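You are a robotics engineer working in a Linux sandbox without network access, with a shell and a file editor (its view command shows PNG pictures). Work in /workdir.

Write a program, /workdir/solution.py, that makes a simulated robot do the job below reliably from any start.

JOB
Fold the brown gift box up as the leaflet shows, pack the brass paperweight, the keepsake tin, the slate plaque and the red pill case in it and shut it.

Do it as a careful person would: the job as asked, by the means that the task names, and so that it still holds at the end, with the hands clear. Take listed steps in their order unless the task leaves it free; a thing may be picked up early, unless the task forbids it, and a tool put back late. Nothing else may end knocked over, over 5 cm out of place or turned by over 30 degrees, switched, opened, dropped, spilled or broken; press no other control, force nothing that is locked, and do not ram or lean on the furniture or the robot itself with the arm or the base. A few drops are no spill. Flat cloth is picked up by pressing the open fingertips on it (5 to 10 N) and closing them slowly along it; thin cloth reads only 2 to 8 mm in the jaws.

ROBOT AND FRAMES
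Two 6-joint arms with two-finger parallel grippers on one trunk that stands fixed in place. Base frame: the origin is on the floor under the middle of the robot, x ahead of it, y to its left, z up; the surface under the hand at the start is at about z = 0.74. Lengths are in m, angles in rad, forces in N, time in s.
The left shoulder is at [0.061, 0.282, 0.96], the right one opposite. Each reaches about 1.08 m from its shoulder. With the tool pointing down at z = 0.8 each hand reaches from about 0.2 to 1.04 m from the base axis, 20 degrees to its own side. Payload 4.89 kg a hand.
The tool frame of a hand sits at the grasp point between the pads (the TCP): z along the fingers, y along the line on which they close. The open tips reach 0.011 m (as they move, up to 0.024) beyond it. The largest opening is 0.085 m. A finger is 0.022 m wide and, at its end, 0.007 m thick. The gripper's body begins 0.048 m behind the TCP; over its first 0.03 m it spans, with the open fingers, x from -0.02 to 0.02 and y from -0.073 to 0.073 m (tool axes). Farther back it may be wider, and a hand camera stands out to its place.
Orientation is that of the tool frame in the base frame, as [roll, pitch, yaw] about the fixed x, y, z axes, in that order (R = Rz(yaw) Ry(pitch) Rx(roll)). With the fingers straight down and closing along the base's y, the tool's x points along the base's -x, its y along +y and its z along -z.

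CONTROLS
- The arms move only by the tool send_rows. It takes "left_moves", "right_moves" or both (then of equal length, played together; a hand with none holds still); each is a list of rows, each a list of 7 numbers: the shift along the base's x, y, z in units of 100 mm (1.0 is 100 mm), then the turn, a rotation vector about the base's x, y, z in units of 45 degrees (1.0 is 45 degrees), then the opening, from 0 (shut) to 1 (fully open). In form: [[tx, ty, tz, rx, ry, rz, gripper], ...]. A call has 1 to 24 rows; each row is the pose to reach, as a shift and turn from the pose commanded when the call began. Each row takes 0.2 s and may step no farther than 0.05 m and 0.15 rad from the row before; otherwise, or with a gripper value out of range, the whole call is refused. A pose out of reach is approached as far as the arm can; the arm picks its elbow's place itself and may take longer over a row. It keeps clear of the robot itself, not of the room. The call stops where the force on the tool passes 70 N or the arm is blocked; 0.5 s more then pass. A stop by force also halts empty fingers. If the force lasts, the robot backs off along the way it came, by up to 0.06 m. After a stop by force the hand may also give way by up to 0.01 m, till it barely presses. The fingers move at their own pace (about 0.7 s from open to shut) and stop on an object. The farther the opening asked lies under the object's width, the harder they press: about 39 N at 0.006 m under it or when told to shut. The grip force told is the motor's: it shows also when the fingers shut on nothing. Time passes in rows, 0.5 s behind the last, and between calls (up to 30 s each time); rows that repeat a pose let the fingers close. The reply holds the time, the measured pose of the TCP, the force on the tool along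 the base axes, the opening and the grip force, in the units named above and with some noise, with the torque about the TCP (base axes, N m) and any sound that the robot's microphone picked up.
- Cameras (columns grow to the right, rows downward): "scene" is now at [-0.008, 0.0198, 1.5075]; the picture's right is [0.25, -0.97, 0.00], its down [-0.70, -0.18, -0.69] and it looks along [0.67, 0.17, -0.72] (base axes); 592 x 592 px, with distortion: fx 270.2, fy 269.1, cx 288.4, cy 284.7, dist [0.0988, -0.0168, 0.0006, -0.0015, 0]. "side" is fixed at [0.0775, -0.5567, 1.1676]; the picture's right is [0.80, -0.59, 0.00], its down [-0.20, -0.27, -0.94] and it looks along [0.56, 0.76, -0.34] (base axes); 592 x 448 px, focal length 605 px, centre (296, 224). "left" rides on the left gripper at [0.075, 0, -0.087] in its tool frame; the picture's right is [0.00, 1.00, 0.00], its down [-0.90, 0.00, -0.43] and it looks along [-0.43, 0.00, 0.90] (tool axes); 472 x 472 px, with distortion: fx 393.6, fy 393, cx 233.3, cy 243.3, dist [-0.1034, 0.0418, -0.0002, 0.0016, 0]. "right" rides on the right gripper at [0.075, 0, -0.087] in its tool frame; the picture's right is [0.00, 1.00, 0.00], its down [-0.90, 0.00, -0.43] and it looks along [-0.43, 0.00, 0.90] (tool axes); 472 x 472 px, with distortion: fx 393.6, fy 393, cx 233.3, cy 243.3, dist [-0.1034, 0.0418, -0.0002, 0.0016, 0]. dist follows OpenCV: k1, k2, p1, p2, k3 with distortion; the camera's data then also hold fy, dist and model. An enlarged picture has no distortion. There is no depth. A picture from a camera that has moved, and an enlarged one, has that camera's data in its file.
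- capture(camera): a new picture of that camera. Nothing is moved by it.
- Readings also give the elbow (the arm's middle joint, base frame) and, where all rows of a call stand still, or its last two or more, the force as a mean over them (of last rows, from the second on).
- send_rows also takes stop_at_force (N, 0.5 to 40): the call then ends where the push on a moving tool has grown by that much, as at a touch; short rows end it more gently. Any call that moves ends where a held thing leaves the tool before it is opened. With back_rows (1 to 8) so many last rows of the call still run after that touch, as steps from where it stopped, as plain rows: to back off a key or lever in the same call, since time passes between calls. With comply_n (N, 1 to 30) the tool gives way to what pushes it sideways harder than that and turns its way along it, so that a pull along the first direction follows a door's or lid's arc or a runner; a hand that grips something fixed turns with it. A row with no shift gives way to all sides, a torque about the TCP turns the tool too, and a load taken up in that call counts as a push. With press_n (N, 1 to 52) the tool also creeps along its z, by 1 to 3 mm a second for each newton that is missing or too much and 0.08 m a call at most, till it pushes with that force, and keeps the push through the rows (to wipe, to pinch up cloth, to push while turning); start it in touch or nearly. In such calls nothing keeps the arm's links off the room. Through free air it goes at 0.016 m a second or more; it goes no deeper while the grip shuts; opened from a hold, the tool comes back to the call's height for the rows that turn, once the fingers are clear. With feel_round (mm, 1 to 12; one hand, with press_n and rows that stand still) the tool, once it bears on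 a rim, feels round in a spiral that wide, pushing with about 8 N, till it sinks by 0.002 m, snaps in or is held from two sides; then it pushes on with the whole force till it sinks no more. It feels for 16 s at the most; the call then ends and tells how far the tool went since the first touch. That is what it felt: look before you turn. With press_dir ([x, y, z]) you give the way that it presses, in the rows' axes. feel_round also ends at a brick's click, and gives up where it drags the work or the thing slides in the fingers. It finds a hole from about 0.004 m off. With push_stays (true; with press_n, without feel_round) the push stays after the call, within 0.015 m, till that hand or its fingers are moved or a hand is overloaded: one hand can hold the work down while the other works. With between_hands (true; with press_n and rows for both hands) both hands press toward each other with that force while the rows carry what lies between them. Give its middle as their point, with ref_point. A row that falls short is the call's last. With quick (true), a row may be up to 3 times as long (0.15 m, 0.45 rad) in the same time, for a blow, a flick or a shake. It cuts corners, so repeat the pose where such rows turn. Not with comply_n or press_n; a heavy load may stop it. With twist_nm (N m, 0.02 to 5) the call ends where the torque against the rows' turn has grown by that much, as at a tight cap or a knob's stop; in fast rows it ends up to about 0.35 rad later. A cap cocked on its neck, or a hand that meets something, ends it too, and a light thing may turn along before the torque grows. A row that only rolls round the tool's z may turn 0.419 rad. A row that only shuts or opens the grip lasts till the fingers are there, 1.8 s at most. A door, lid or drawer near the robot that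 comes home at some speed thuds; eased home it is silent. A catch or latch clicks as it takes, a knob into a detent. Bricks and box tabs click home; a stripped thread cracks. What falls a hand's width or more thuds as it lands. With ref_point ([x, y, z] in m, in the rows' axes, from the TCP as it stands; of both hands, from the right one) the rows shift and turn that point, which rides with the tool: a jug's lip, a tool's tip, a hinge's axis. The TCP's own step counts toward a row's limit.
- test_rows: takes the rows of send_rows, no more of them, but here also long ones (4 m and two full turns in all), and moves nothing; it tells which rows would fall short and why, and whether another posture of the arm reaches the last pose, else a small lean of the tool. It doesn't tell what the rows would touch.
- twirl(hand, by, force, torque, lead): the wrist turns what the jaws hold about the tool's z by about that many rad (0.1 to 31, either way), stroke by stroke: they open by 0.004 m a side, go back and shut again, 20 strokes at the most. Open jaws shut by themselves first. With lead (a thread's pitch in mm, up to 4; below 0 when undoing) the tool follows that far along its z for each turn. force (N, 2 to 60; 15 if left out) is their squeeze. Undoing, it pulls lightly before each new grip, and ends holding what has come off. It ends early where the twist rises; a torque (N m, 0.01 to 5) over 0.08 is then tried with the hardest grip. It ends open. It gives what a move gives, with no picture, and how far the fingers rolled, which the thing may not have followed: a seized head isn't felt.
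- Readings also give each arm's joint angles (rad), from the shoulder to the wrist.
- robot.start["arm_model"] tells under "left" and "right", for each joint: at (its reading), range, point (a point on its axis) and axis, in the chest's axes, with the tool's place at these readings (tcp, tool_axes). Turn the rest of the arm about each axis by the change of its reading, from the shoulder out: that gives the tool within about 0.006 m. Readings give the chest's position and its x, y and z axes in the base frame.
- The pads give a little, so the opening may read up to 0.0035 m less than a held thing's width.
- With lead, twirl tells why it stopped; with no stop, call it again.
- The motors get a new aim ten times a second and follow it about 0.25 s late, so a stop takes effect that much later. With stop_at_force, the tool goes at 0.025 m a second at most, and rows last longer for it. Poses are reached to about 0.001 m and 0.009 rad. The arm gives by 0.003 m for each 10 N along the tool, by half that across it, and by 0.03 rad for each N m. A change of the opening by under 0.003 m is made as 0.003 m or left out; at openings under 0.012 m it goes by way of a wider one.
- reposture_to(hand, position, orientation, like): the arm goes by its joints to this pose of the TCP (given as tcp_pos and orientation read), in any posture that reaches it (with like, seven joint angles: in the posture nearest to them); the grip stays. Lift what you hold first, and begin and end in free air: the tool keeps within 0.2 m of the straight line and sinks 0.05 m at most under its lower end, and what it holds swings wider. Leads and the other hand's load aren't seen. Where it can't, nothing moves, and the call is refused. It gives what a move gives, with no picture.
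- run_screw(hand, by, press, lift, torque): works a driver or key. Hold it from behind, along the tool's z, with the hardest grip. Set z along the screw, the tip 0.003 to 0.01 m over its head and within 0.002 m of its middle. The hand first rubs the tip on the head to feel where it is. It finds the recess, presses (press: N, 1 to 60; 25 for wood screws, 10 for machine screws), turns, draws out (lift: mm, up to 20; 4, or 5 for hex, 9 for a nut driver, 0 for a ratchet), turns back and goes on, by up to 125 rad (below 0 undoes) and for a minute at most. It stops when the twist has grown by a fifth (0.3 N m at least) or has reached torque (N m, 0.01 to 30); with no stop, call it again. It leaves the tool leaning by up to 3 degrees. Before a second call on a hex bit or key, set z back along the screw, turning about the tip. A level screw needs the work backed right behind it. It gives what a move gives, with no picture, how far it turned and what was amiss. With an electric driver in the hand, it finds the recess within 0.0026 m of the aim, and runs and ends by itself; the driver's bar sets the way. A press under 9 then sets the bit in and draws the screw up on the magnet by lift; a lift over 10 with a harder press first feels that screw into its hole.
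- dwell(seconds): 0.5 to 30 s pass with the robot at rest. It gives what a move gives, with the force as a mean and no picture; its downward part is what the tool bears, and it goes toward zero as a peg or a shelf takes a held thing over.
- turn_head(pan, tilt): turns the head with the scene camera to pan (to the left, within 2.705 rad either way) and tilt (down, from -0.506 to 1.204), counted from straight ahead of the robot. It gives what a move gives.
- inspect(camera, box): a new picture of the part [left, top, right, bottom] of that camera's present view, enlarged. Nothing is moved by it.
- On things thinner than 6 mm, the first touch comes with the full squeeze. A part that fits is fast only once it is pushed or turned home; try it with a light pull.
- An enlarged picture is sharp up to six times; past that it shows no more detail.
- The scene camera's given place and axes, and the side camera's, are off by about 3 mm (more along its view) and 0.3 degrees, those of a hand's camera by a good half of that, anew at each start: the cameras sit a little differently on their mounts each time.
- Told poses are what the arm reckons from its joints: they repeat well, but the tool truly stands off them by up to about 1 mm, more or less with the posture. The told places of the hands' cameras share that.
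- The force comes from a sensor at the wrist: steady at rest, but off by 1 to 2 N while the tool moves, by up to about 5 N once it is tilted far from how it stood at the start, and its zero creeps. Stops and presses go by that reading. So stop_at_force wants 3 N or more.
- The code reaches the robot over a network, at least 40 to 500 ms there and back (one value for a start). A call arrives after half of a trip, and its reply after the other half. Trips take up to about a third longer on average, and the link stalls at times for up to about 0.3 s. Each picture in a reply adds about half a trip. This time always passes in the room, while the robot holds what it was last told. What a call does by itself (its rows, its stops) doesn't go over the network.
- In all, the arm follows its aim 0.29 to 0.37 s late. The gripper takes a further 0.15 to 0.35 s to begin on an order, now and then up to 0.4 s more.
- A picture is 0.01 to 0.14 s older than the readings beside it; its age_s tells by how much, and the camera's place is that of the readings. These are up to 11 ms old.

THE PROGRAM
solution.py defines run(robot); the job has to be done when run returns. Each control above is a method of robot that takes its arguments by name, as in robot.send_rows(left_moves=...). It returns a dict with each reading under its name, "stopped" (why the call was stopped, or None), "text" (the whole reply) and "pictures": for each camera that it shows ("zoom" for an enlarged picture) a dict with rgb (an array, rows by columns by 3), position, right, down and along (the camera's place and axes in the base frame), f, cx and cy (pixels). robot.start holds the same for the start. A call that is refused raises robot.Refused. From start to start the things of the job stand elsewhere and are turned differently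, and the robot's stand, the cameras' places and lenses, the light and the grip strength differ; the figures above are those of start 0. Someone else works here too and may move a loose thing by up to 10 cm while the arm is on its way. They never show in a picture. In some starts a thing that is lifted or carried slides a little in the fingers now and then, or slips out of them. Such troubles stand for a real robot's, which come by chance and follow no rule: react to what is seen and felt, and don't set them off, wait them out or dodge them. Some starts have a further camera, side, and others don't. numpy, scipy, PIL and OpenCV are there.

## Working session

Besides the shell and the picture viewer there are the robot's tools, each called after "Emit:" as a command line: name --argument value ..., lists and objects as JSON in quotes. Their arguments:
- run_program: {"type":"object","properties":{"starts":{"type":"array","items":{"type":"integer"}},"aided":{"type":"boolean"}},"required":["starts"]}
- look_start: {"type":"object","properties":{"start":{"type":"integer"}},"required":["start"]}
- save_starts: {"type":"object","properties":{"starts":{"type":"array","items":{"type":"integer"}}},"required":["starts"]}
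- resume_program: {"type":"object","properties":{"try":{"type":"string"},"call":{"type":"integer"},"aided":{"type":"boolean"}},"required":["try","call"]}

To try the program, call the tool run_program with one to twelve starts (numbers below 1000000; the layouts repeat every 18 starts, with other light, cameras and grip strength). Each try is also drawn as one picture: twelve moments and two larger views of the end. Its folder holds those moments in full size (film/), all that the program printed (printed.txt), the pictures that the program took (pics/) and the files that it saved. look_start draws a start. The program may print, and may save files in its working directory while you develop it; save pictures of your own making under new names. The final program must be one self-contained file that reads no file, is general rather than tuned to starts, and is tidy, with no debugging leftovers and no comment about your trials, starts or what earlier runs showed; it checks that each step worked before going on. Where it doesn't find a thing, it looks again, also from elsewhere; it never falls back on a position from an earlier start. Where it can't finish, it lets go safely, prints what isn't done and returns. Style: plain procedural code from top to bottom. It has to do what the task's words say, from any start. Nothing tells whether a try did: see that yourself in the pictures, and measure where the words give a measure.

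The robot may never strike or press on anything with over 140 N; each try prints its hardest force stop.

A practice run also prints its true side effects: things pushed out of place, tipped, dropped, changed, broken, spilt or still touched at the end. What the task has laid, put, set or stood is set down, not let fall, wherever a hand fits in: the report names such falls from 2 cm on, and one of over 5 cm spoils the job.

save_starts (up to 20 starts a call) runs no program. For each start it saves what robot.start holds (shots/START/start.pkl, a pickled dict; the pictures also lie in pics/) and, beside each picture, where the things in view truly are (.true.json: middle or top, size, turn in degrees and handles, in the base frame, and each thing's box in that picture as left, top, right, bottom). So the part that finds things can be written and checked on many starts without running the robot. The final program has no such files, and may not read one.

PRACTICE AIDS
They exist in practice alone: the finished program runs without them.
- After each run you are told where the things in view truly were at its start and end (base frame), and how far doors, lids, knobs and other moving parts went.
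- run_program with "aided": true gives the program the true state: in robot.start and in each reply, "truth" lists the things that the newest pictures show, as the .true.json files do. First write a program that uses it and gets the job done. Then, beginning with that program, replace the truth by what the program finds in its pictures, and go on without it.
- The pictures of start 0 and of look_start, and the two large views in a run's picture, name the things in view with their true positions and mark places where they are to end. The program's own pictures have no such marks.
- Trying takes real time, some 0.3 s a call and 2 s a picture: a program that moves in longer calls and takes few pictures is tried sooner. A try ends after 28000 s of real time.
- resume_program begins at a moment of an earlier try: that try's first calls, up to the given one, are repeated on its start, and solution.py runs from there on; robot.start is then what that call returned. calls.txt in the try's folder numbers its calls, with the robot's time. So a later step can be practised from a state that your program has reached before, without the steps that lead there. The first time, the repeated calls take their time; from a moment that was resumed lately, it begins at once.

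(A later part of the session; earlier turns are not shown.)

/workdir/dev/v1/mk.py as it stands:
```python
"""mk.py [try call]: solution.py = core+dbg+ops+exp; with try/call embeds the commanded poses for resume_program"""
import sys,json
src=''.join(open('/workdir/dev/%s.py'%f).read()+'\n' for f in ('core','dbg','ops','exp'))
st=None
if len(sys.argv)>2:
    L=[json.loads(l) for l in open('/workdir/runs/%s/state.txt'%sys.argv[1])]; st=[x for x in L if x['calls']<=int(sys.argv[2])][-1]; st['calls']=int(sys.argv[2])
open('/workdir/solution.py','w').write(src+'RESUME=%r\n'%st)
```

Emit:
resume_program --try "049_start116" --call 25 --aided true

```text
start 116: the program ran to its end; ended at 99 s after 29 calls; force stops 0; side effects: none; picture: runs/051_start116/film.png
truly, at the start (base frame, m): brown gift box middle [0.667, 0.101, 0.741], turned 102.0 degrees; brass paperweight middle [0.746, -0.282, 0.748], turned -160.0 degrees; brown gift box inside top [0.665, 0.101, 0.743], turned 102.0 degrees; keepsake tin middle [0.709, -0.199, 0.749], turned -119.0 degrees; slate plaque middle [0.841, -0.053, 0.748], turned 3.0 degrees; red pill case middle [0.517, -0.178, 0.748], turned -81.0 degrees; brown gift box right back ear middle [0.544, 0.189, 0.741], turned to 0.0 degrees (shut 90.0, open 0.0); brown gift box right lid wing middle [0.448, 0.158, 0.741], turned to 0.0 degrees (shut 90.0, open 0.0); brown gift box back wall middle [0.567, 0.08, 0.741], turned to -0.0 degrees (shut 90.0, open 0.0); brown gift box right side middle [0.644, 0.211, 0.741], turned to -0.0 degrees (shut 90.0, open 0.0); brown gift box lid middle [0.472, 0.06, 0.741], turned to 0.0 degrees (shut 90.0, open 0.0); blue column middle [0.648, -0.51, 0.767], turned -90.0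 degrees; brown gift box lid flap middle [0.382, 0.04, 0.741], turned to 0.0 degrees (shut 90.0, open 0.0); brown gift box left back ear middle [0.591, -0.03, 0.741], turned to 0.0 degrees (shut 90.0, open 0.0); gold star middle [0.538, -0.53, 0.77], turned -90.0 degrees; brown gift box left lid wing middle [0.49, -0.04, 0.741], turned to 0.0 degrees (shut 90.0, open 0.0)
truly, at the end (base frame, m): brown gift box middle [0.667, 0.101, 0.741], turned 102.0 degrees; brass paperweight middle [0.746, -0.282, 0.748], turned -160.0 degrees; brown gift box inside top [0.665, 0.101, 0.743], turned 102.0 degrees; keepsake tin middle [0.709, -0.199, 0.749], turned -119.0 degrees; slate plaque middle [0.874, -0.125, 0.748], turned 4.0 degrees; red pill case middle [0.527, -0.231, 0.748], turned -82.0 degrees; brown gift box left lid wing middle [0.49, -0.04, 0.741], turned to 0.0 degrees (shut 90.0, open 0.0); brown gift box right back ear middle [0.544, 0.189, 0.741], turned to 0.0 degrees (shut 90.0, open 0.0); brown gift box right lid wing middle [0.448, 0.158, 0.741], turned to 0.0 degrees (shut 90.0, open 0.0); brown gift box left back ear middle [0.591, -0.03, 0.741], turned to 0.0 degrees (shut 90.0, open 0.0); brown gift box right side middle [0.644, 0.211, 0.741], turned to -0.0 degrees (shut 90.0, open 0.0); wheel guard middle [0.618, 0.635, 0.773], turned 0.0 degrees; brown gift box lid flap middle [0.382, 0.04, 0.741], turned to 0.0 degrees (shut 90.0, open 0.0); brown gift box lid middle [0.472, 0.06, 0.741], turned to 0.0 degrees (shut 90.0, open 0.0); gold star middle [0.538, -0.53, 0.77], turned -90.0 degrees; brown gift box right front ear middle [0.744, 0.232, 0.741], turned to -0.0 degrees (shut 90.0, open 0.0)
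truly, parts that move: brown gift box right back ear turns from 90 (shut) to 0 (open) degrees: 0 at the start, 0 to 0 on the way, 0 at the end; brown gift box right lid wing turns from 90 (shut) to 0 (open) degrees: 0 at the start, 0 to 0 on the way, 0 at the end; brown gift box back wall turns from 90 (shut) to 0 (open) degrees: -0 at the start, -0 to -0 on the way, -0 at the end; brown gift box right side turns from 90 (shut) to 0 (open) degrees: -0 at the start, -0 to -0 on the way, -0 at the end; brown gift box lid turns from 90 (shut) to 0 (open) degrees: 0 at the start, 0 to 0 on the way, 0 at the end; brown gift box lid flap turns from 90 (shut) to 0 (open) degrees: 0 at the start, 0 to 0 on the way, 0 at the end; brown gift box left back ear turns from 90 (shut) to 0 (open) degrees: 0 at the start, 0 to 0 on the way, 0 at the end; brown gift box left lid wing turns from 90 (shut) to 0 (open) degrees: 0 at the start, 0 to 0 on the way, 0 at the end
== find_blank  #0
#1 t49 stand_back:2 @667,101,102 
  fit#4 673.7,109.8,102.2 moved [-1.2 -1.2 -1.8] a=0.90 err [ 7.  -8.4] 0.2
== make_room  #4
#5 t53 stand_back:2 
  gift#6 plaque 0.85 [898. -26.] err [7.2 9.8] 1.0 z8
  gift#6 case 0.83 [ 524. -221.] err [5.4 9.2] 4.0 z8
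  gift#6 tin 0.92 [ 716. -191.] err [6.9 8.3] -0.0 z9
  gift#6 paperweight 0.91 [ 753. -273.] err [6.8 8.9] -0.0 z8
#7 t60 pick_up:6 g85/56 
  gift#8 plaque 0.76 [888. -35.] err [-2.5  1. ] -1.0 z8
#9 t62 pick_up:14 g85/56 
#10 t64 pick_up:15 g85/56 
#11 t66 pick_up:17 g85/40 
#12 t68 carry:3 g85/40 
#13 t70 set_down:5 !!stopped in row 1 (right hand): the force on the tool changed by as much as was asked; the  
#14 t71 release:1 
#15 t73 release:2 
#16 t76 pick_up:6 g85/82 
  gift#17 case 0.86 [ 516. -230.] err [-3.5 -0.1] 0.0 z8
#18 t78 pick_up:14 g85/82 
#19 t80 pick_up:15 g85/82 
#20 t82 pick_up:17 g85/66 
#21 t83 carry:3 g85/66 
#22 t86 set_down:5 !!stopped in row 1 (right hand): the force on the tool changed by as much as was asked; the  
#23 t87 release:1 
#24 t88 release:2 
#25 t92 stand_back:2 
  gift#26 plaque 0.84 [ 882. -115.] err [ 7.8 10.1] 2.0 z8
  gift#26 case 0.83 [ 531. -222.] err [4.4 9. ] 4.0 z8
  gift#26 tin 0.92 [ 716. -191.] err [6.9 8.3] -0.0 z9
  gift#26 paperweight 0.91 [ 753. -273.] err [6.8 8.9] -0.0 z8
#27 t95 let_go:5 
#28 t96 let_go:6 
#29 t99 park:5
```

```bash
cd /workdir; ls dev runs | head -150; wc -l dev/p*.py
```

```text
dev:
arm.py
core.py
dbg.py
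dbg2.py
e1.py
e20.py
e21.py
e22.py
e23.py
e24.py
e25.py
e40.py
exp.py
good_042.py
good_049.py
lay.py
lib0.py
mk.py
off.py
ops.py
ops_034.py
p1_base.py
p2_see.py
p3_prep.py
p4_fold.py
p5_run.py
refit.py
sim.py
sum.py
util.py
v1
v2
v3
zooms.py

runs:
002_start0
003_start0
004_start0
005_start0
006_start0
007_start0
008_start0
009_start0
010_start0
011_start0
012_start2
013_start2
014_start2
014_start7
015_start2
016_start2
017_start2
018_start2
019_start2
020_start2
021_start2
022_start2
023_start2
024_start2
025_start2
026_start2
027_start2
028_start2
029_start2
030_start2
031_start2
032_start2
033_start2
034_start2
035_start0
035_start10
035_start14
035_start15
036_start18
036_start20
036_start29
036_start33
036_start4
036_start7
037_start1
037_start3
037_start5
037_start6
037_start8
038_start2
039_start11
039_start12
039_start13
039_start16
039_start17
039_start19
039_start38
039_start9
040_start9
041_start9
042_start22
042_start23
042_start24
042_start25
042_start26
042_start28
042_start30
042_start32
042_start36
042_start51
043_start24
044_start24
045_start21
045_start27
045_start31
045_start34
045_start35
045_start37
045_start39
045_start40
045_start47
045_start56
046_start34
047_start34
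048_start22
049_start108
049_start109
049_start110
049_start111
049_start112
049_start113
049_start114
049_start115
049_start116
049_start117
049_start118
049_start119
050_start0
050_start21
050_start27
050_start31
051_start116
  267 dev/p1_base.py
  287 dev/p2_see.py
  236 dev/p3_prep.py
  327 dev/p4_fold.py
   68 dev/p5_run.py
 1185 total
```

```bash
cd /workdir; cat dev/p1_base.py dev/p3_prep.py
```

```text
"""Folds the gift box as its leaflet shows, packs the four gifts and shuts it.

Lengths are in mm and angles in degrees. The box frame lies under the middle of the box's floor:
u points to its right side, v to its lid, z up. A side s is 1 for right and -1 for left.
A pose is (position of the TCP, axes of the tool, opening).
"""
from types import SimpleNamespace

import cv2
import numpy as np
from scipy.spatial.transform import Rotation

TABLE = 740.0
CARD = 3.0
DOWN = (0, 0, -1)
HAND = {1: 'right', -1: 'left'}
SIDE = {1: 'right side', -1: 'left side'}
WING = {1: 'right wing', -1: 'left wing'}
EAR = {(1, 1): 'right back ear', (1, -1): 'right front ear', (-1, 1): 'left back ear', (-1, -1): 'left front ear'}

# Each panel: the panel it hangs on, a point of their crease, the way out from it, and its outline.
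# The floor and the back wall each count their bend from the table, about the crease between them.
PANELS = {
    'floor': (None, (0, 76.5), (0, -1), [(86.5, -76.5), (86.5, 76.5), (-86.5, 76.5), (-86.5, -76.5)]),
    'front wall': ('floor', (0, -76.5), (0, -1), [(87.2, -76.5), (87.2, -128.3), (-87.2, -128.3), (-87.2, -76.5)]),
    'wall top': ('front wall', (0, -128.3), (0, -1), [(83, -128.3), (83, -135), (-83, -135), (-83, -128.3)]),
    'inner wall': ('wall top', (0, -135), (0, -1), [(82.5, -135), (80.3, -183.5), (-80.3, -183.5), (-82.5, -135)]),
    'back wall': (None, (0, 76.5), (0, 1), [(86, 76.5), (86, 128.3), (-86, 128.3), (-86, 76.5)]),
    'lid': ('back wall', (0, 128.3), (0, 1), [(82, 128.3), (82, 270), (-82, 270), (-82, 128.3)]),
    'flap': ('lid', (0, 270), (0, 1), [(76.5, 270), (76.5, 295), (65, 312.5), (-65, 312.5), (-76.5, 295), (-76.5, 270)]),
    **{SIDE[s]: ('floor', (s * 86.5, 0), (s, 0), [(s * 86.5, -74), (s * 136.3, -74), (s * 136.3, 74), (s * 86.5, 74)])
       for s in HAND},
    **{EAR[s, e]: (SIDE[s], (0, e * 73.5), (0, e), [(s * u, e * v) for u, v in (
        (88.8, 73.5), (134.5, 73.5), (134.5, 112.5), (125, 132.5), (88.8, 132.5))]) for s, e in EAR},
    **{WING[s]: ('lid', (s * 82, 0), (s, 0), [(s * u, v) for u, v in (
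        (82, 135), (100, 146), (114, 162), (123.8, 181.5), (123.8, 247), (82, 263))]) for s in HAND},
}
MIDDLE = np.array([0, 63.0, 0])

# Each gift: length, width, height, and its place (u, v) in the box.
GIFTS = {
    'brass paperweight': (42, 42, 17, (0, 31)),
    'keepsake tin': (50, 50, 18, (0, -25)),
    'slate plaque': (50, 40, 17, (-50, 2)),
    'red pill case': (66, 40, 17, (50, 2)),
}

# Where the middle of the blank is turned, and where the floor lies for folding the body and the lid.
TURNING_PLACE = np.array([530.0, 80.0])
BODY_PLACE = np.array([515.0, 70.0])
LID_PLACE = np.array([470.0, 60.0])
WORK_YAW = -90.0

# The upright axis of each arm, and how far from it a hand that points straight down can work.
SHOULDER = {s: np.array([60.0, -s * 420]) for s in HAND}
REACH = 890

S = SimpleNamespace()


# ---------------------------------------------------------------- geometry

def sin(a):
    return np.sin(np.radians(a))


def cos(a):
    return np.cos(np.radians(a))


def tan(a):
    return np.tan(np.radians(a))


def norm(v):
    return np.linalg.norm(v, axis=-1)


def unit(v):
    return np.asarray(v, float) / norm(v)


def wrapped(a, period=360):
    return (a + period / 2) % period - period / 2


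def rotation(vector):
    return cv2.Rodrigues(np.asarray(vector, float))[0]


def rotation_vector(axes):
    return Rotation.from_matrix(axes).as_rotvec()


def yawed(a):
    return rotation([0, 0, np.radians(a)])


def set_box(xy, yaw):
    S.origin, S.yaw, S.axes = np.array([xy[0], xy[1], TABLE]), wrapped(yaw), yawed(yaw)


def place(p):
    """From the box frame to the base frame."""
    return S.origin + np.asarray(p, float) @ S.axes.T


def prism(outline, height):
    return np.array([(x, y, z) for z in (0, height) for x, y in outline], float)


def box_solids(xy, yaw, bends):
    """The corners of every panel, for a box that lies at xy and has its creases bent so."""
    frames = {None: (yawed(yaw), np.array([xy[0], xy[1], TABLE]))}
    solids = []
    for name, (parent, root, out, outline) in PANELS.items():
        axes, origin = frames[parent]
        root = np.array([*root, CARD / 2])
        bent = axes @ rotation(np.radians(bends.get(name, 0)) * np.array([out[1], -out[0], 0]))
        frames[name] = bent, origin + axes @ root - bent @ root
        solids.append(prism(outline, CARD) @ bent.T + frames[name][1])
    return solids


# ---------------------------------------------------------------- moving the hands

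def note(reply):
    S.reply = reply
    S.clicked = S.clicked or 'click' in reply['text']


def measured(s):
    return (np.array(S.reply[HAND[s] + '_tcp_pos']) * 1000,
            Rotation.from_euler('xyz', S.reply[HAND[s] + '_orientation']).as_matrix())


def force(s):
    return np.array(S.reply[HAND[s] + '_ft_force'])


def gap(s):
    return S.reply[HAND[s] + '_opening'] * 1000


def tip_length(opening):
    """How far the fingertips reach beyond the TCP."""
    return np.sqrt(57.5 ** 2 - (opening / 2 - 5.7) ** 2) - 32.8


def pose(p, along, camera, opening=0.0, dx=0.0):
    """The fingertips at p (or their point dx toward the camera), all in the box frame."""
    z = unit(along)
    x = unit(camera - z * (z @ camera))
    axes = S.axes @ np.column_stack([x, np.cross(z, x), z])
    return place(p) - axes @ [dx, 0, tip_length(opening)], axes, opening


def upright(xy, z, azimuth, opening):
    """The fingertips z over the table point xy, the camera on the side given by azimuth."""
    return np.array([xy[0], xy[1], TABLE + z + tip_length(opening)]), yawed(azimuth) @ np.diag([1.0, -1, -1]), opening


def shifted(q, by):
    return q[0] + by, q[1], q[2]


def opened(q, opening):
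    return q[0], q[1], opening


def over(q, z=130):
    return shifted(q, [0, 0, max(0, TABLE + z - q[0][2])])


def raised(s, z=130):
    """Over where hand s is, and a little toward its shoulder if the arm is stretched out."""
    wrist = (S.aim[s][0] - 240 * S.aim[s][1][:, 2])[:2] - SHOULDER[s]
    return shifted(over(S.aim[s], z), [*unit(wrist) * min(0, REACH - norm(wrist)), 0])


def bearing(s, axes):
    """The camera's azimuth, counted within the wrist's range."""
    stop = 25 if s > 0 else -20
    return (np.degrees(np.arctan2(axes[1, 0], axes[0, 0])) - stop) % 360 + stop


def rows_through(s, poses, step):
    """Cuts the way through the poses into rows, turning the wrist the way that it is free to go."""
    rows, last = [], S.aim[s]
    for goal in poses:
        a, b = bearing(s, last[1]), bearing(s, goal[1])
        halfway = (last[0] + goal[0]) / 2, upright((0, 0), 0, (a + b) / 2, 0)[1], goal[2]
        for q in [halfway, goal] if abs(a - b) > 150 else [goal]:
            shift, turn = q[0] - last[0], rotation_vector(q[1] @ last[1].T)
            n = int(np.ceil(max(norm(shift) / step, norm(turn) / 0.145, 1e-3)))
            rows += [(last[0] + shift * i / n, rotation(turn * i / n) @ last[1], q[2]) for i in range(1, n + 1)]
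            last = q
    return rows


def move(plan, step=45.0, **options):
    """Takes each hand of the plan through its poses. False after a light stop; a hard one raises RuntimeError."""
    for s in plan:
        if norm(measured(s)[0] - S.aim[s][0]) > 2.5 + 0.6 * norm(force(s)):
            S.aim[s] = (*measured(s), S.aim[s][2])
    rows = {s: rows_through(s, poses, step) for s, poses in plan.items()}
    count = max(map(len, rows.values()))
    for first in range(0, count, 24):
        moves = {}
        for s in rows:
            part = (rows[s] + rows[s][-1:] * count)[first:min(count, first + 24)]
            position, axes, _ = S.aim[s]
            moves[HAND[s] + '_moves'] = [[*((p - position) / 100).tolist(),
                                          *(rotation_vector(r @ axes.T) / (np.pi / 4)).tolist(),
                                          float(np.clip(g / 85, 0, 1))] for p, r, g in part]
            S.aim[s] = part[-1]
        note(S.robot.send_rows(**moves, **options))
        stopped = S.reply['stopped']
        short = [s for s in HAND if stopped or HAND[s] + ' hand out of reach' in S.reply['text']]
        for s in short:
            S.aim[s] = (*measured(s), S.aim[s][2])
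        if stopped and ('left the tool' in stopped or 'as much as was asked' in stopped):
            return False
        if short:
            raise RuntimeError(stopped or 'a pose was out of reach')
    return True


def wait(seconds):
    note(S.robot.dwell(seconds=seconds))


def park(*sides, z=200):
    """Out to the sides, clear of the box and of the head camera's view of it."""
    goals = {s: upright((480, 70 - s * 300), z, -s * 90, S.aim[s][2]) for s in sides}
    plan = {s: [raised(s, min(z, 150)), q] for s, q in goals.items() if norm(q[0] - S.aim[s][0]) > 20}
    if plan:
        move(plan)


def stand_back(*sides):
    """Clear of the head camera's view of the whole table."""
    move({s: [raised(s, 200), upright((380, -s * 420), 260, -s * 90, 85)] for s in sides})


def leaning(s, u, v, z=CARD, lean=25):
    """Hand s shut, the edge of its fingertips at (u, v, z), leaning out to its own side."""
    return pose((u, v, z), (-s * sin(lean), 0, -cos(lean)), (s, 0, 0), dx=11)


def pressing(q, push):
    """The pose to ask for, so that the arm's give makes it press down with about that force at q."""
    return shifted(q, np.array([-0.11, 0, -0.44]) * push - [0, 0, 1])


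def press(s, push):
    """Hand s presses down on what lies just under it, and keeps that push till it is moved."""
    move({s: [S.aim[s]] * 4}, press_n=push, push_stays=True, press_dir=[-0.25, 0, -1])
    S.aim[s] = pressing((measured(s)[0], *S.aim[s][1:]), push - 3)


def work(s, poses):
    """Takes hand s through the poses, and on to the last one if a light stop ends the way."""
    if not move({s: poses}):
        move({s: poses[-1:]})



# ---------------------------------------------------------------- handling the gifts

def reaches(s, xy, spare=0):
    return norm(xy - SHOULDER[s]) < REACH - spare


def radius(name):
    length, width, _, _ = GIFTS[name]
    return length / 2 if length == width else np.hypot(length, width) / 2


def in_box(xy):
    return bool(np.all(np.abs((xy - S.origin[:2]) @ S.axes[:2, :2]) < [86, 76]))


def choose_grip(s, name, lean):
    """Oblong gifts are taken by their ends, round ones where the fingers have most room.

    A hand that has to lean does so toward its shoulder, and takes whichever faces allow that.
    """
    length, width, _, _ = GIFTS[name]
    xy, yaw = S.gifts[name]
    natural = np.degrees(np.arctan2(*(SHOULDER[s] - xy)[::-1])) if lean else -s * 100
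    leeway = 90 if lean else 180

    def room(azimuth):
        fingers = [xy + k * (length / 2 + 14) * np.array([sin(azimuth), -cos(azimuth)]) for k in (1, -1)]
        free = [norm(f - p) - radius(other) for f in fingers for other, (p, _) in S.gifts.items() if other != name]
        if S.built and in_box(xy):
            free += [np.min([70, 55] - np.abs((f - S.origin[:2]) @ S.axes[:2, :2])) + 12 for f in fingers]
        return min([30] + free) - abs(azimuth - natural) / 100

    turns = [yaw + 90 - natural] if length > width else range(0, 180, 10)
    azimuth = max((natural + wrapped(turn, leeway) for turn in turns), key=room)
    span = length if abs(wrapped(yaw + 90 - azimuth, 180)) < 45 else width
    return SimpleNamespace(azimuth=azimuth, lean=lean, span=span)


def gripping(grip, xy, z, spare):
    """The hand in that grip with its fingertips z over the table point xy, and opened by spare more than the gift."""
    axes = yawed(grip.azimuth) @ rotation([0, np.radians(grip.lean), 0]) @ np.diag([1.0, -1, -1])
    tips = np.array([*xy, TABLE + z]) + yawed(grip.azimuth) @ [-10, 0, 11] * sin(grip.lean)
    return tips - axes[:, 2] * tip_length(grip.span), axes, grip.span + spare


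def holds(s, grip):
    return abs(gap(s) - grip.span + 1) < 4.5


def release(s, opening):
    move({s: [opened(S.aim[s], opening)]})
    move({s: [raised(s, 110)]})
    S.carrier = None


def pick_up(s, name):
    """Looks at the gift from close by and grips it. Gives the grip, or None if it has no hold."""
    xy, yaw = S.gifts[name]
    floor = CARD if S.built and in_box(xy) else 0
    grip, spare = choose_grip(s, name, 0 if reaches(s, xy) else 35), 10 if floor else 16
    look, height_on_way = gripping(grip, xy, 107, spare), 200 if S.built else 130
    move({s: [raised(s, height_on_way), over(look, height_on_way), look]})
    view = hand_view(s, xy, 110, 0.7, floor + GIFTS[name][2])
    match, xy, yaw = match_gift(view, name, norm(view.xy - xy) < 25, yaw + np.arange(-12, 13, 2))
    if match < 0.58:
        return None
    xy = xy - yawed(grip.azimuth)[:2, :2] @ S.hand_error[s]
    S.gifts[name] = xy, yaw
    grip = choose_grip(s, name, grip.lean)
    move({s: [gripping(grip, xy, z, spare) for z in ((77, 67) if floor else (34, 26))]})
    if not move({s: [gripping(grip, xy, floor + 4, spare)]}, stop_at_force=8):
        move({s: [shifted(S.aim[s], [0, 0, 2])]})
    move({s: [opened(S.aim[s], grip.span - 8)]})
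    if not holds(s, grip):
        return release(s, grip.span + spare)
    S.carrier = s
    return grip


def carry(s, grip, *stations):
    """Takes the gripped gift through the stations, each a place and a height. Lets go if it is lost on the way."""
    poses = [gripping(grip, xy, z, -8) for xy, z in stations]
    if move({s: [over(S.aim[s], poses[0][0][2] - TABLE)] + poses}) and holds(s, grip):
        return True
    release(s, grip.span + 6)
    return False


def set_down(s, grip, xy, height, floor):
    """Carries the gripped gift to xy at that height, and lowers it till it stands on the floor given."""
    if not carry(s, grip, (xy, height), (xy, floor + 24)):
        return False
    low = shifted(S.aim[s], [0, 0, -22])
    move({s: [low]}, stop_at_force=5)
    stands = holds(s, grip) and measured(s)[0][2] < low[0][2] + 10
    release(s, grip.span + 6)
    return stands


def needed_room(view):
    """The cells that the blank sweeps on its way to the work place, and those that the hands need there."""
    start, turn = place(MIDDLE)[:2], wrapped(WORK_YAW - S.yaw)
    via = TURNING_PLACE if abs(turn) > 12 else start
    stations = [(start + (via - start) * t, S.yaw) for t in np.linspace(0, 1, 10)]
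    stations += [(via, S.yaw + turn * t) for t in np.linspace(0, 1, 30)]
    solids = [c for xy, yaw in stations for c in box_solids(xy - (yawed(yaw) @ MIDDLE)[:2], yaw, {})]
    hands = prism([(165, -215), (165, 335), (-165, 335), (-165, -215)], 1) @ yawed(WORK_YAW).T
    solids += [hands + [*xy, TABLE] for xy in (BODY_PLACE, LID_PLACE)]
    return grown(view, silhouette(view, solids), 15)


def set_aside(view, name, taken):
    """Puts the gift on the nearest spot of bare table outside the taken cells."""
    xy, _ = S.gifts[name]
    s = 1 if reaches(1, xy) or xy[1] < 0 else -1
    free = bare_table(view)
    for p, _ in S.gifts.values():
        free |= norm(view.xy - p) < 55
    free = cv2.morphologyEx(free.astype(np.uint8), cv2.MORPH_CLOSE, np.ones((9, 9))) & silhouette(view, [S.table])
    free = ~grown(view, free == 0, radius(name)) & ~grown(view, taken, radius(name) + 4)
    free &= reaches(1, view.xy, 25) & reaches(s, view.xy) & (view.xy[..., 0] > 330) & (view.xy[..., 1] < S.origin[1])
    for other, (p, _) in S.gifts.items():
        if other != name:
            free &= norm(view.xy - p) > radius(name) + radius(other) + 24
    if not free.any():
        return False
    goal = view.xy[free][np.argmin(norm(view.xy[free] - xy))]
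    grip = pick_up(s, name)
    done = grip is not None and set_down(s, grip, goal, 30, 0)
    if done:
        S.gifts[name] = goal, S.gifts[name][1]
    if s < 0 or not done:
        stand_back(s)
    return done


def make_room():
    """Sets aside the gifts that lie in the way or beyond the right hand's reach."""
    for _ in range(7):
        view = find_gifts()
        taken = needed_room(view)
        hindering = [name for name, (xy, _) in S.gifts.items()
                     if norm(view.xy[taken] - xy).min() < radius(name) - 6 or not reaches(1, xy)]
        if not hindering:
            return len(S.gifts) == len(GIFTS)
        for name in sorted(hindering, key=lambda name: (reaches(1, S.gifts[name][0]), S.gifts[name][0][1])):
            if not set_aside(view, name, taken):
                break
    return False


def put_in(name):
    """Brings the gift round the raised lid, looks once more where the box is, and sets it at its place there."""
    length, width, _, slot = GIFTS[name]
    u, v = (S.gifts[name][0] - S.origin[:2]) @ S.axes[:2, :2]
    grip = pick_up(1, name)
    if grip is None:
        return False
    if u > 130 or v > 130:
        if not carry(1, grip, (place((max(u, 200), v, 0))[:2], 30), (place((200, min(v, 0), 0))[:2], 30)):
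            return False
        track_box('back wall')
    goal, grip.azimuth = place((*slot, 0))[:2], S.yaw - (90 if length == width else 0)
    if not set_down(1, grip, goal, 74, CARD):
        return False
    S.gifts[name] = goal, S.yaw + 90
    S.packed.add(name)
    return True


def pack():
    """Packs the gifts; one that is lost on the way is sought and taken again."""
    for _ in range(12):
        view = find_gifts()
        track_box('back wall')
        S.packed = {name for name in S.packed if name not in S.gifts or in_box(S.gifts[name][0])}
        left = [name for name in GIFTS if name in S.gifts and name not in S.packed]
        if not left:
            break
        for name in sorted(left, key=lambda name: not in_box(S.gifts[name][0])):
            if not reaches(1, S.gifts[name][0]):
                set_aside(view, name, needed_room(view))
                break
            if not put_in(name):
                break
    return all(name in S.packed or name in S.gifts and in_box(S.gifts[name][0]) for name in GIFTS)


# ---------------------------------------------------------------- laying the blank straight

def on_card(p):
    """Whether a fingertip at p lies well inside the flat blank."""
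    return all(any(cv2.pointPolygonTest(np.float32(outline), (p[0] + 24 * cos(a), p[1] + 24 * sin(a)), True) > -2
                   for _, _, _, outline in PANELS.values()) for a in range(0, 360, 30))


def slide_blank(goal, turn):
    """Presses the flat blank and slides its middle to goal: with one hand, or with two where it is to turn."""
    start, yaw = place(MIDDLE)[:2], S.yaw
    line = np.array([cos(-90 - turn / 2 - yaw), sin(-90 - turn / 2 - yaw), 0])
    if turn:
        spots = {s: next(MIDDLE + s * r * line for r in range(150, 0, -5) if on_card(MIDDLE + s * r * line)) for s in HAND}
    else:
        spots = {-1 if start[1] > 0 else 1: MIDDLE + 25 * unit([*(goal - start), 0]) @ S.axes}
    paths = {s: [] for s in spots}
    for t in np.linspace(0, 1, 2 + int(max(abs(turn) / 6, norm(goal - start) / 15))):
        set_box(start + (goal - start) * t - (yawed(yaw + turn * t) @ MIDDLE)[:2], yaw + turn * t)
        for s, p in spots.items():
            paths[s].append(pose((p[0], p[1], CARD), DOWN - s * line * (0.27 if turn else 0.1), s * line, dx=11))
    move({s: [raised(s, 70), over(path[0], 70), shifted(path[0], [0, 0, 4])] for s, path in paths.items()})
    move({s: [pressing(path[0], 11)] for s, path in paths.items()}, step=4)
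    move({s: [pressing(q, 11) for q in path] + [pressing(path[-1], 11), over(path[-1], 40), over(path[-1], 90)]
          for s, path in paths.items()})
    set_box(start + (goal - start) * 0.9 - (yawed(yaw + turn * 0.8) @ MIDDLE)[:2], yaw + turn * 0.8)


def lay_straight():
    """Slides the blank to where it can turn, and turns its lid away from the robot."""
    for _ in range(14):
        turn = wrapped(WORK_YAW - S.yaw)
        goal = TURNING_PLACE if abs(turn) > 12 else BODY_PLACE + (yawed(WORK_YAW) @ MIDDLE)[:2]
        off = norm(goal - place(MIDDLE)[:2])
        if abs(turn) < 4 and off < 12:
            return True
        if off > 75:
            park(*HAND)
            slide_blank(goal, 0)
        else:
            slide_blank(goal, np.clip(turn * 1.2 + 0.01, -58, 58))
        if off > 75:
            park(*HAND)
        if fit_box(head_view(place(MIDDLE), 330)) < 0.7 and not find_blank():
            return False
    return False
```

```bash
cd /workdir; cat dev/p5_run.py; cat dev/mk.py; sed -n 1,400p runs/050_start0/log.txt | cut -c1-260 | head -120
```

```text
# ---------------------------------------------------------------- the job

def let_go():
    """Sets down what is carried, opens the jaws a little and lifts both hands away."""
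    if S.carrier:
        move({S.carrier: [shifted(S.aim[S.carrier], [0, 0, TABLE + 20 - S.aim[S.carrier][0][2]])]}, stop_at_force=5)
        S.carrier = None
    move({s: [(*measured(s), gap(s) + 12 if gap(s) > 1.5 else 0)] for s in HAND})
    move({s: [raised(s, 160)] for s in HAND})
    park(*HAND)


def attempt(step, *arguments):
    """Tries a step up to three times, till its own check says that it has worked."""
    for _ in range(3):
        try:
            if step(*arguments):
                return True
        except (RuntimeError, S.robot.Refused) as trouble:
            print(f'{step.__name__}: {trouble}')
            let_go()
    return False


def begin(robot):
    S.robot, S.reply = robot, robot.start
    S.aim = {s: (*measured(s), min(85.0, gap(s))) for s in HAND}
    S.hand_error = {s: np.zeros(2) for s in HAND}
    S.table, S.carrier, S.clicked, S.built, S.packed = None, None, False, False, set()


STEPS = [
    ('find the blank', find_blank),
    ('make room for it', make_room),
    ('lay it straight', lay_straight),
    ('check the room round it', make_room),
    ('measure it', calibrate),
    ('fold the right side', fold_side, 1),
    ('fold the left side', fold_side, -1),
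    ('fold the left ears', fold_ears, -1),
    ('fold the right ears', fold_ears, 1),
    ('crease the inner wall', curl_front),
    ('crease the front wall', lift_front),
    ('lock the front wall', lock_front),
    ('crease the back wall', crease_back),
    ('bend the left wing', fold_wing, -1),
    ('bend the right wing', fold_wing, 1),
    ('bend the flap', fold_flap),
    ('set the body down', lower_body),
    ('pack the gifts', pack),
    ('shut the lid', shut),
]


def run(robot):
    begin(robot)
    done = 0
    try:
        while done < len(STEPS) and attempt(*STEPS[done][1:]):
            done += 1
        let_go()
    except (RuntimeError, robot.Refused) as trouble:
        print(f'The hands could not be drawn back: {trouble}')
    if done < len(STEPS):
        print('Not done: ' + ', '.join(step[0] for step in STEPS[done:]) + '.')
    else:
        print('The box is folded, packed and shut.')
"""mk.py exp.py [try call]: solution.py = parts + debug layer + experiment; mk.py final: the parts alone"""
import sys,glob,pickle,base64
src=''.join(open(f).read() for f in sorted(glob.glob('/workdir/dev/p[0-9]_*.py')))
if sys.argv[1]!='final':
    st=None
    if len(sys.argv)>3:
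        f=open('/workdir/runs/%s/state.pkl'%sys.argv[2],'rb')
        while True:
            try: x=pickle.load(f)
            except EOFError: break
            if x[0]<=int(sys.argv[3]): st=x
        st=base64.b64encode(pickle.dumps((int(sys.argv[3]),st[1]))).decode()
    src+=open('/workdir/dev/dbg2.py').read()+(open('/workdir/dev/'+sys.argv[1]).read() if sys.argv[1]!='log' else '')+'\nRESUME=%r\n'%st
open('/workdir/solution.py','w').write(src.rstrip('\n')+'\n')
== find_blank  #0
#1 t3 stand_back:2 @558,298,0 
  fit#4 560.1,301.2,-0.2 moved [-1.   0.  -0.2] a=0.94 err [1.6 3.3] -0.2
== make_room  #4
#5 t7 stand_back:2 
  gift#6 case 0.82 [861.  96.] err [1.8 4.2] -2.0 z8
  gift#6 plaque 0.89 [577. -93.] err [2.2 4.4] 1.0 z8
  gift#6 paperweight 0.89 [704.  46.] err [3.7 3.5] 0.0 z8
  gift#6 tin 0.93 [ 692. -133.] err [4.6 4.1] 0.0 z9
  grip -1 red pill case {'azimuth': np.float64(120.0), 'lean': 35, 'span': 40}
#7 t14 pick_up:6 g56/85 
  gift#8 case 0.85 [858.  92.] err [-0.5 -0.2] 0.0 z8
  grip -1 red pill case {'azimuth': np.float64(122.0), 'lean': 35, 'span': 40}
#9 t16 pick_up:14 g56/85 
#10 t18 pick_up:15 g56/85 
#11 t20 pick_up:17 g40/85 
#12 t24 carry:3 g40/85 
#13 t26 set_down:5 !!stopped in row 1 (left hand): the force on the tool changed by as much as was asked; the c 
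#14 t27 release:1 
#15 t28 release:2 
#16 t33 stand_back:2 
  grip 1 keepsake tin {'azimuth': np.float64(-135.55301112599395), 'lean': 35, 'span': 50}
#17 t36 pick_up:6 g85/66 
  gift#18 tin 0.90 [ 683. -138.] err [-3.5 -0.5] 0.0 z9
  grip 1 keepsake tin {'azimuth': np.float64(-125.62858531602129), 'lean': 35, 'span': 50}
#19 t38 pick_up:14 g85/66 
#20 t39 pick_up:15 g85/66 
#21 t42 pick_up:17 g85/49 
#22 t43 carry:3 g85/49 
#23 t44 set_down:5 R-1,-2,3 
#24 t46 release:1 
#25 t48 release:2 
  grip 1 slate plaque {'azimuth': -156.0, 'lean': 0, 'span': 50}
#26 t50 pick_up:6 g85/67 
  gift#27 plaque 0.76 [573. -95.] err [-2.1  1.7] 1.0 z8
  grip 1 slate plaque {'azimuth': np.float64(-156.0), 'lean': 0, 'span': 50}
#28 t52 pick_up:14 g85/67 
#29 t53 pick_up:15 g85/67 
#30 t56 pick_up:17 g85/50 
#31 t57 carry:3 g85/50 
#32 t59 set_down:5 !!stopped in row 1 (right hand): the force on the tool changed by as much as was asked; the  
#33 t61 release:1 
#34 t62 release:2 
  grip 1 brass paperweight {'azimuth': np.float64(-144.0674210528506), 'lean': 35, 'span': 42}
#35 t64 pick_up:6 g85/59 
  gift#36 paperweight 0.90 [697.  43.] err [-2.6  0.1] 0.0 z8
  grip 1 brass paperweight {'azimuth': np.float64(-143.99855718684853), 'lean': 35, 'span': 42}
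#37 t66 pick_up:14 g85/59 
#38 t68 pick_up:15 g85/59 
#39 t69 pick_up:17 g85/34 
#40 t71 release:1 
#41 t72 release:2 
#42 t76 stand_back:2 
#43 t77 stand_back:2 
  gift#44 case 0.86 [ 682. -216.] err [2.9 3.9] 4.0 z8
  gift#44 plaque 0.88 [ 582. -217.] err [4.7 5.3] 0.0 z8
  gift#44 paperweight 0.90 [682. -14.] err [2.9 4.3] 0.0 z8
  gift#44 tin 0.95 [ 732. -140.] err [4.4 4.5] 0.0 z9
  grip 1 brass paperweight {'azimuth': np.float64(-146.84287266774976), 'lean': 35, 'span': 42}
#45 t83 pick_up:6 g85/58 
  gift#46 paperweight 0.89 [676. -18.] err [-2.5  0.5] 0.0 z8
  grip 1 brass paperweight {'azimuth': np.float64(-146.86341308763303), 'lean': 35, 'span': 42}
#47 t84 pick_up:14 g85/58 
#48 t86 pick_up:15 g85/58 
#49 t88 pick_up:17 g85/41 
#50 t90 carry:3 g85/41 
#51 t92 set_down:5 !!stopped in row 1 (right hand): the force on the tool changed by as much as was asked; the  
#52 t94 release:1 
#53 t95 release:2 
#54 t99 stand_back:2 
  gift#55 case 0.86 [ 682. -216.] err [2.9 3.9] 4.0 z8
  gift#55 plaque 0.87 [ 582. -217.] err [4.7 5.3] 0.0 z8
  gift#55 paperweight 0.89 [ 809. -132.] err [2.5 4.7] 0.0 z8
  gift#55 tin 0.95 [ 732. -140.] err [4.4 4.5] 0.0 z9
#56 t102 let_go:5 
#57 t103 let_go:6 
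#58 t106 park:5 
```

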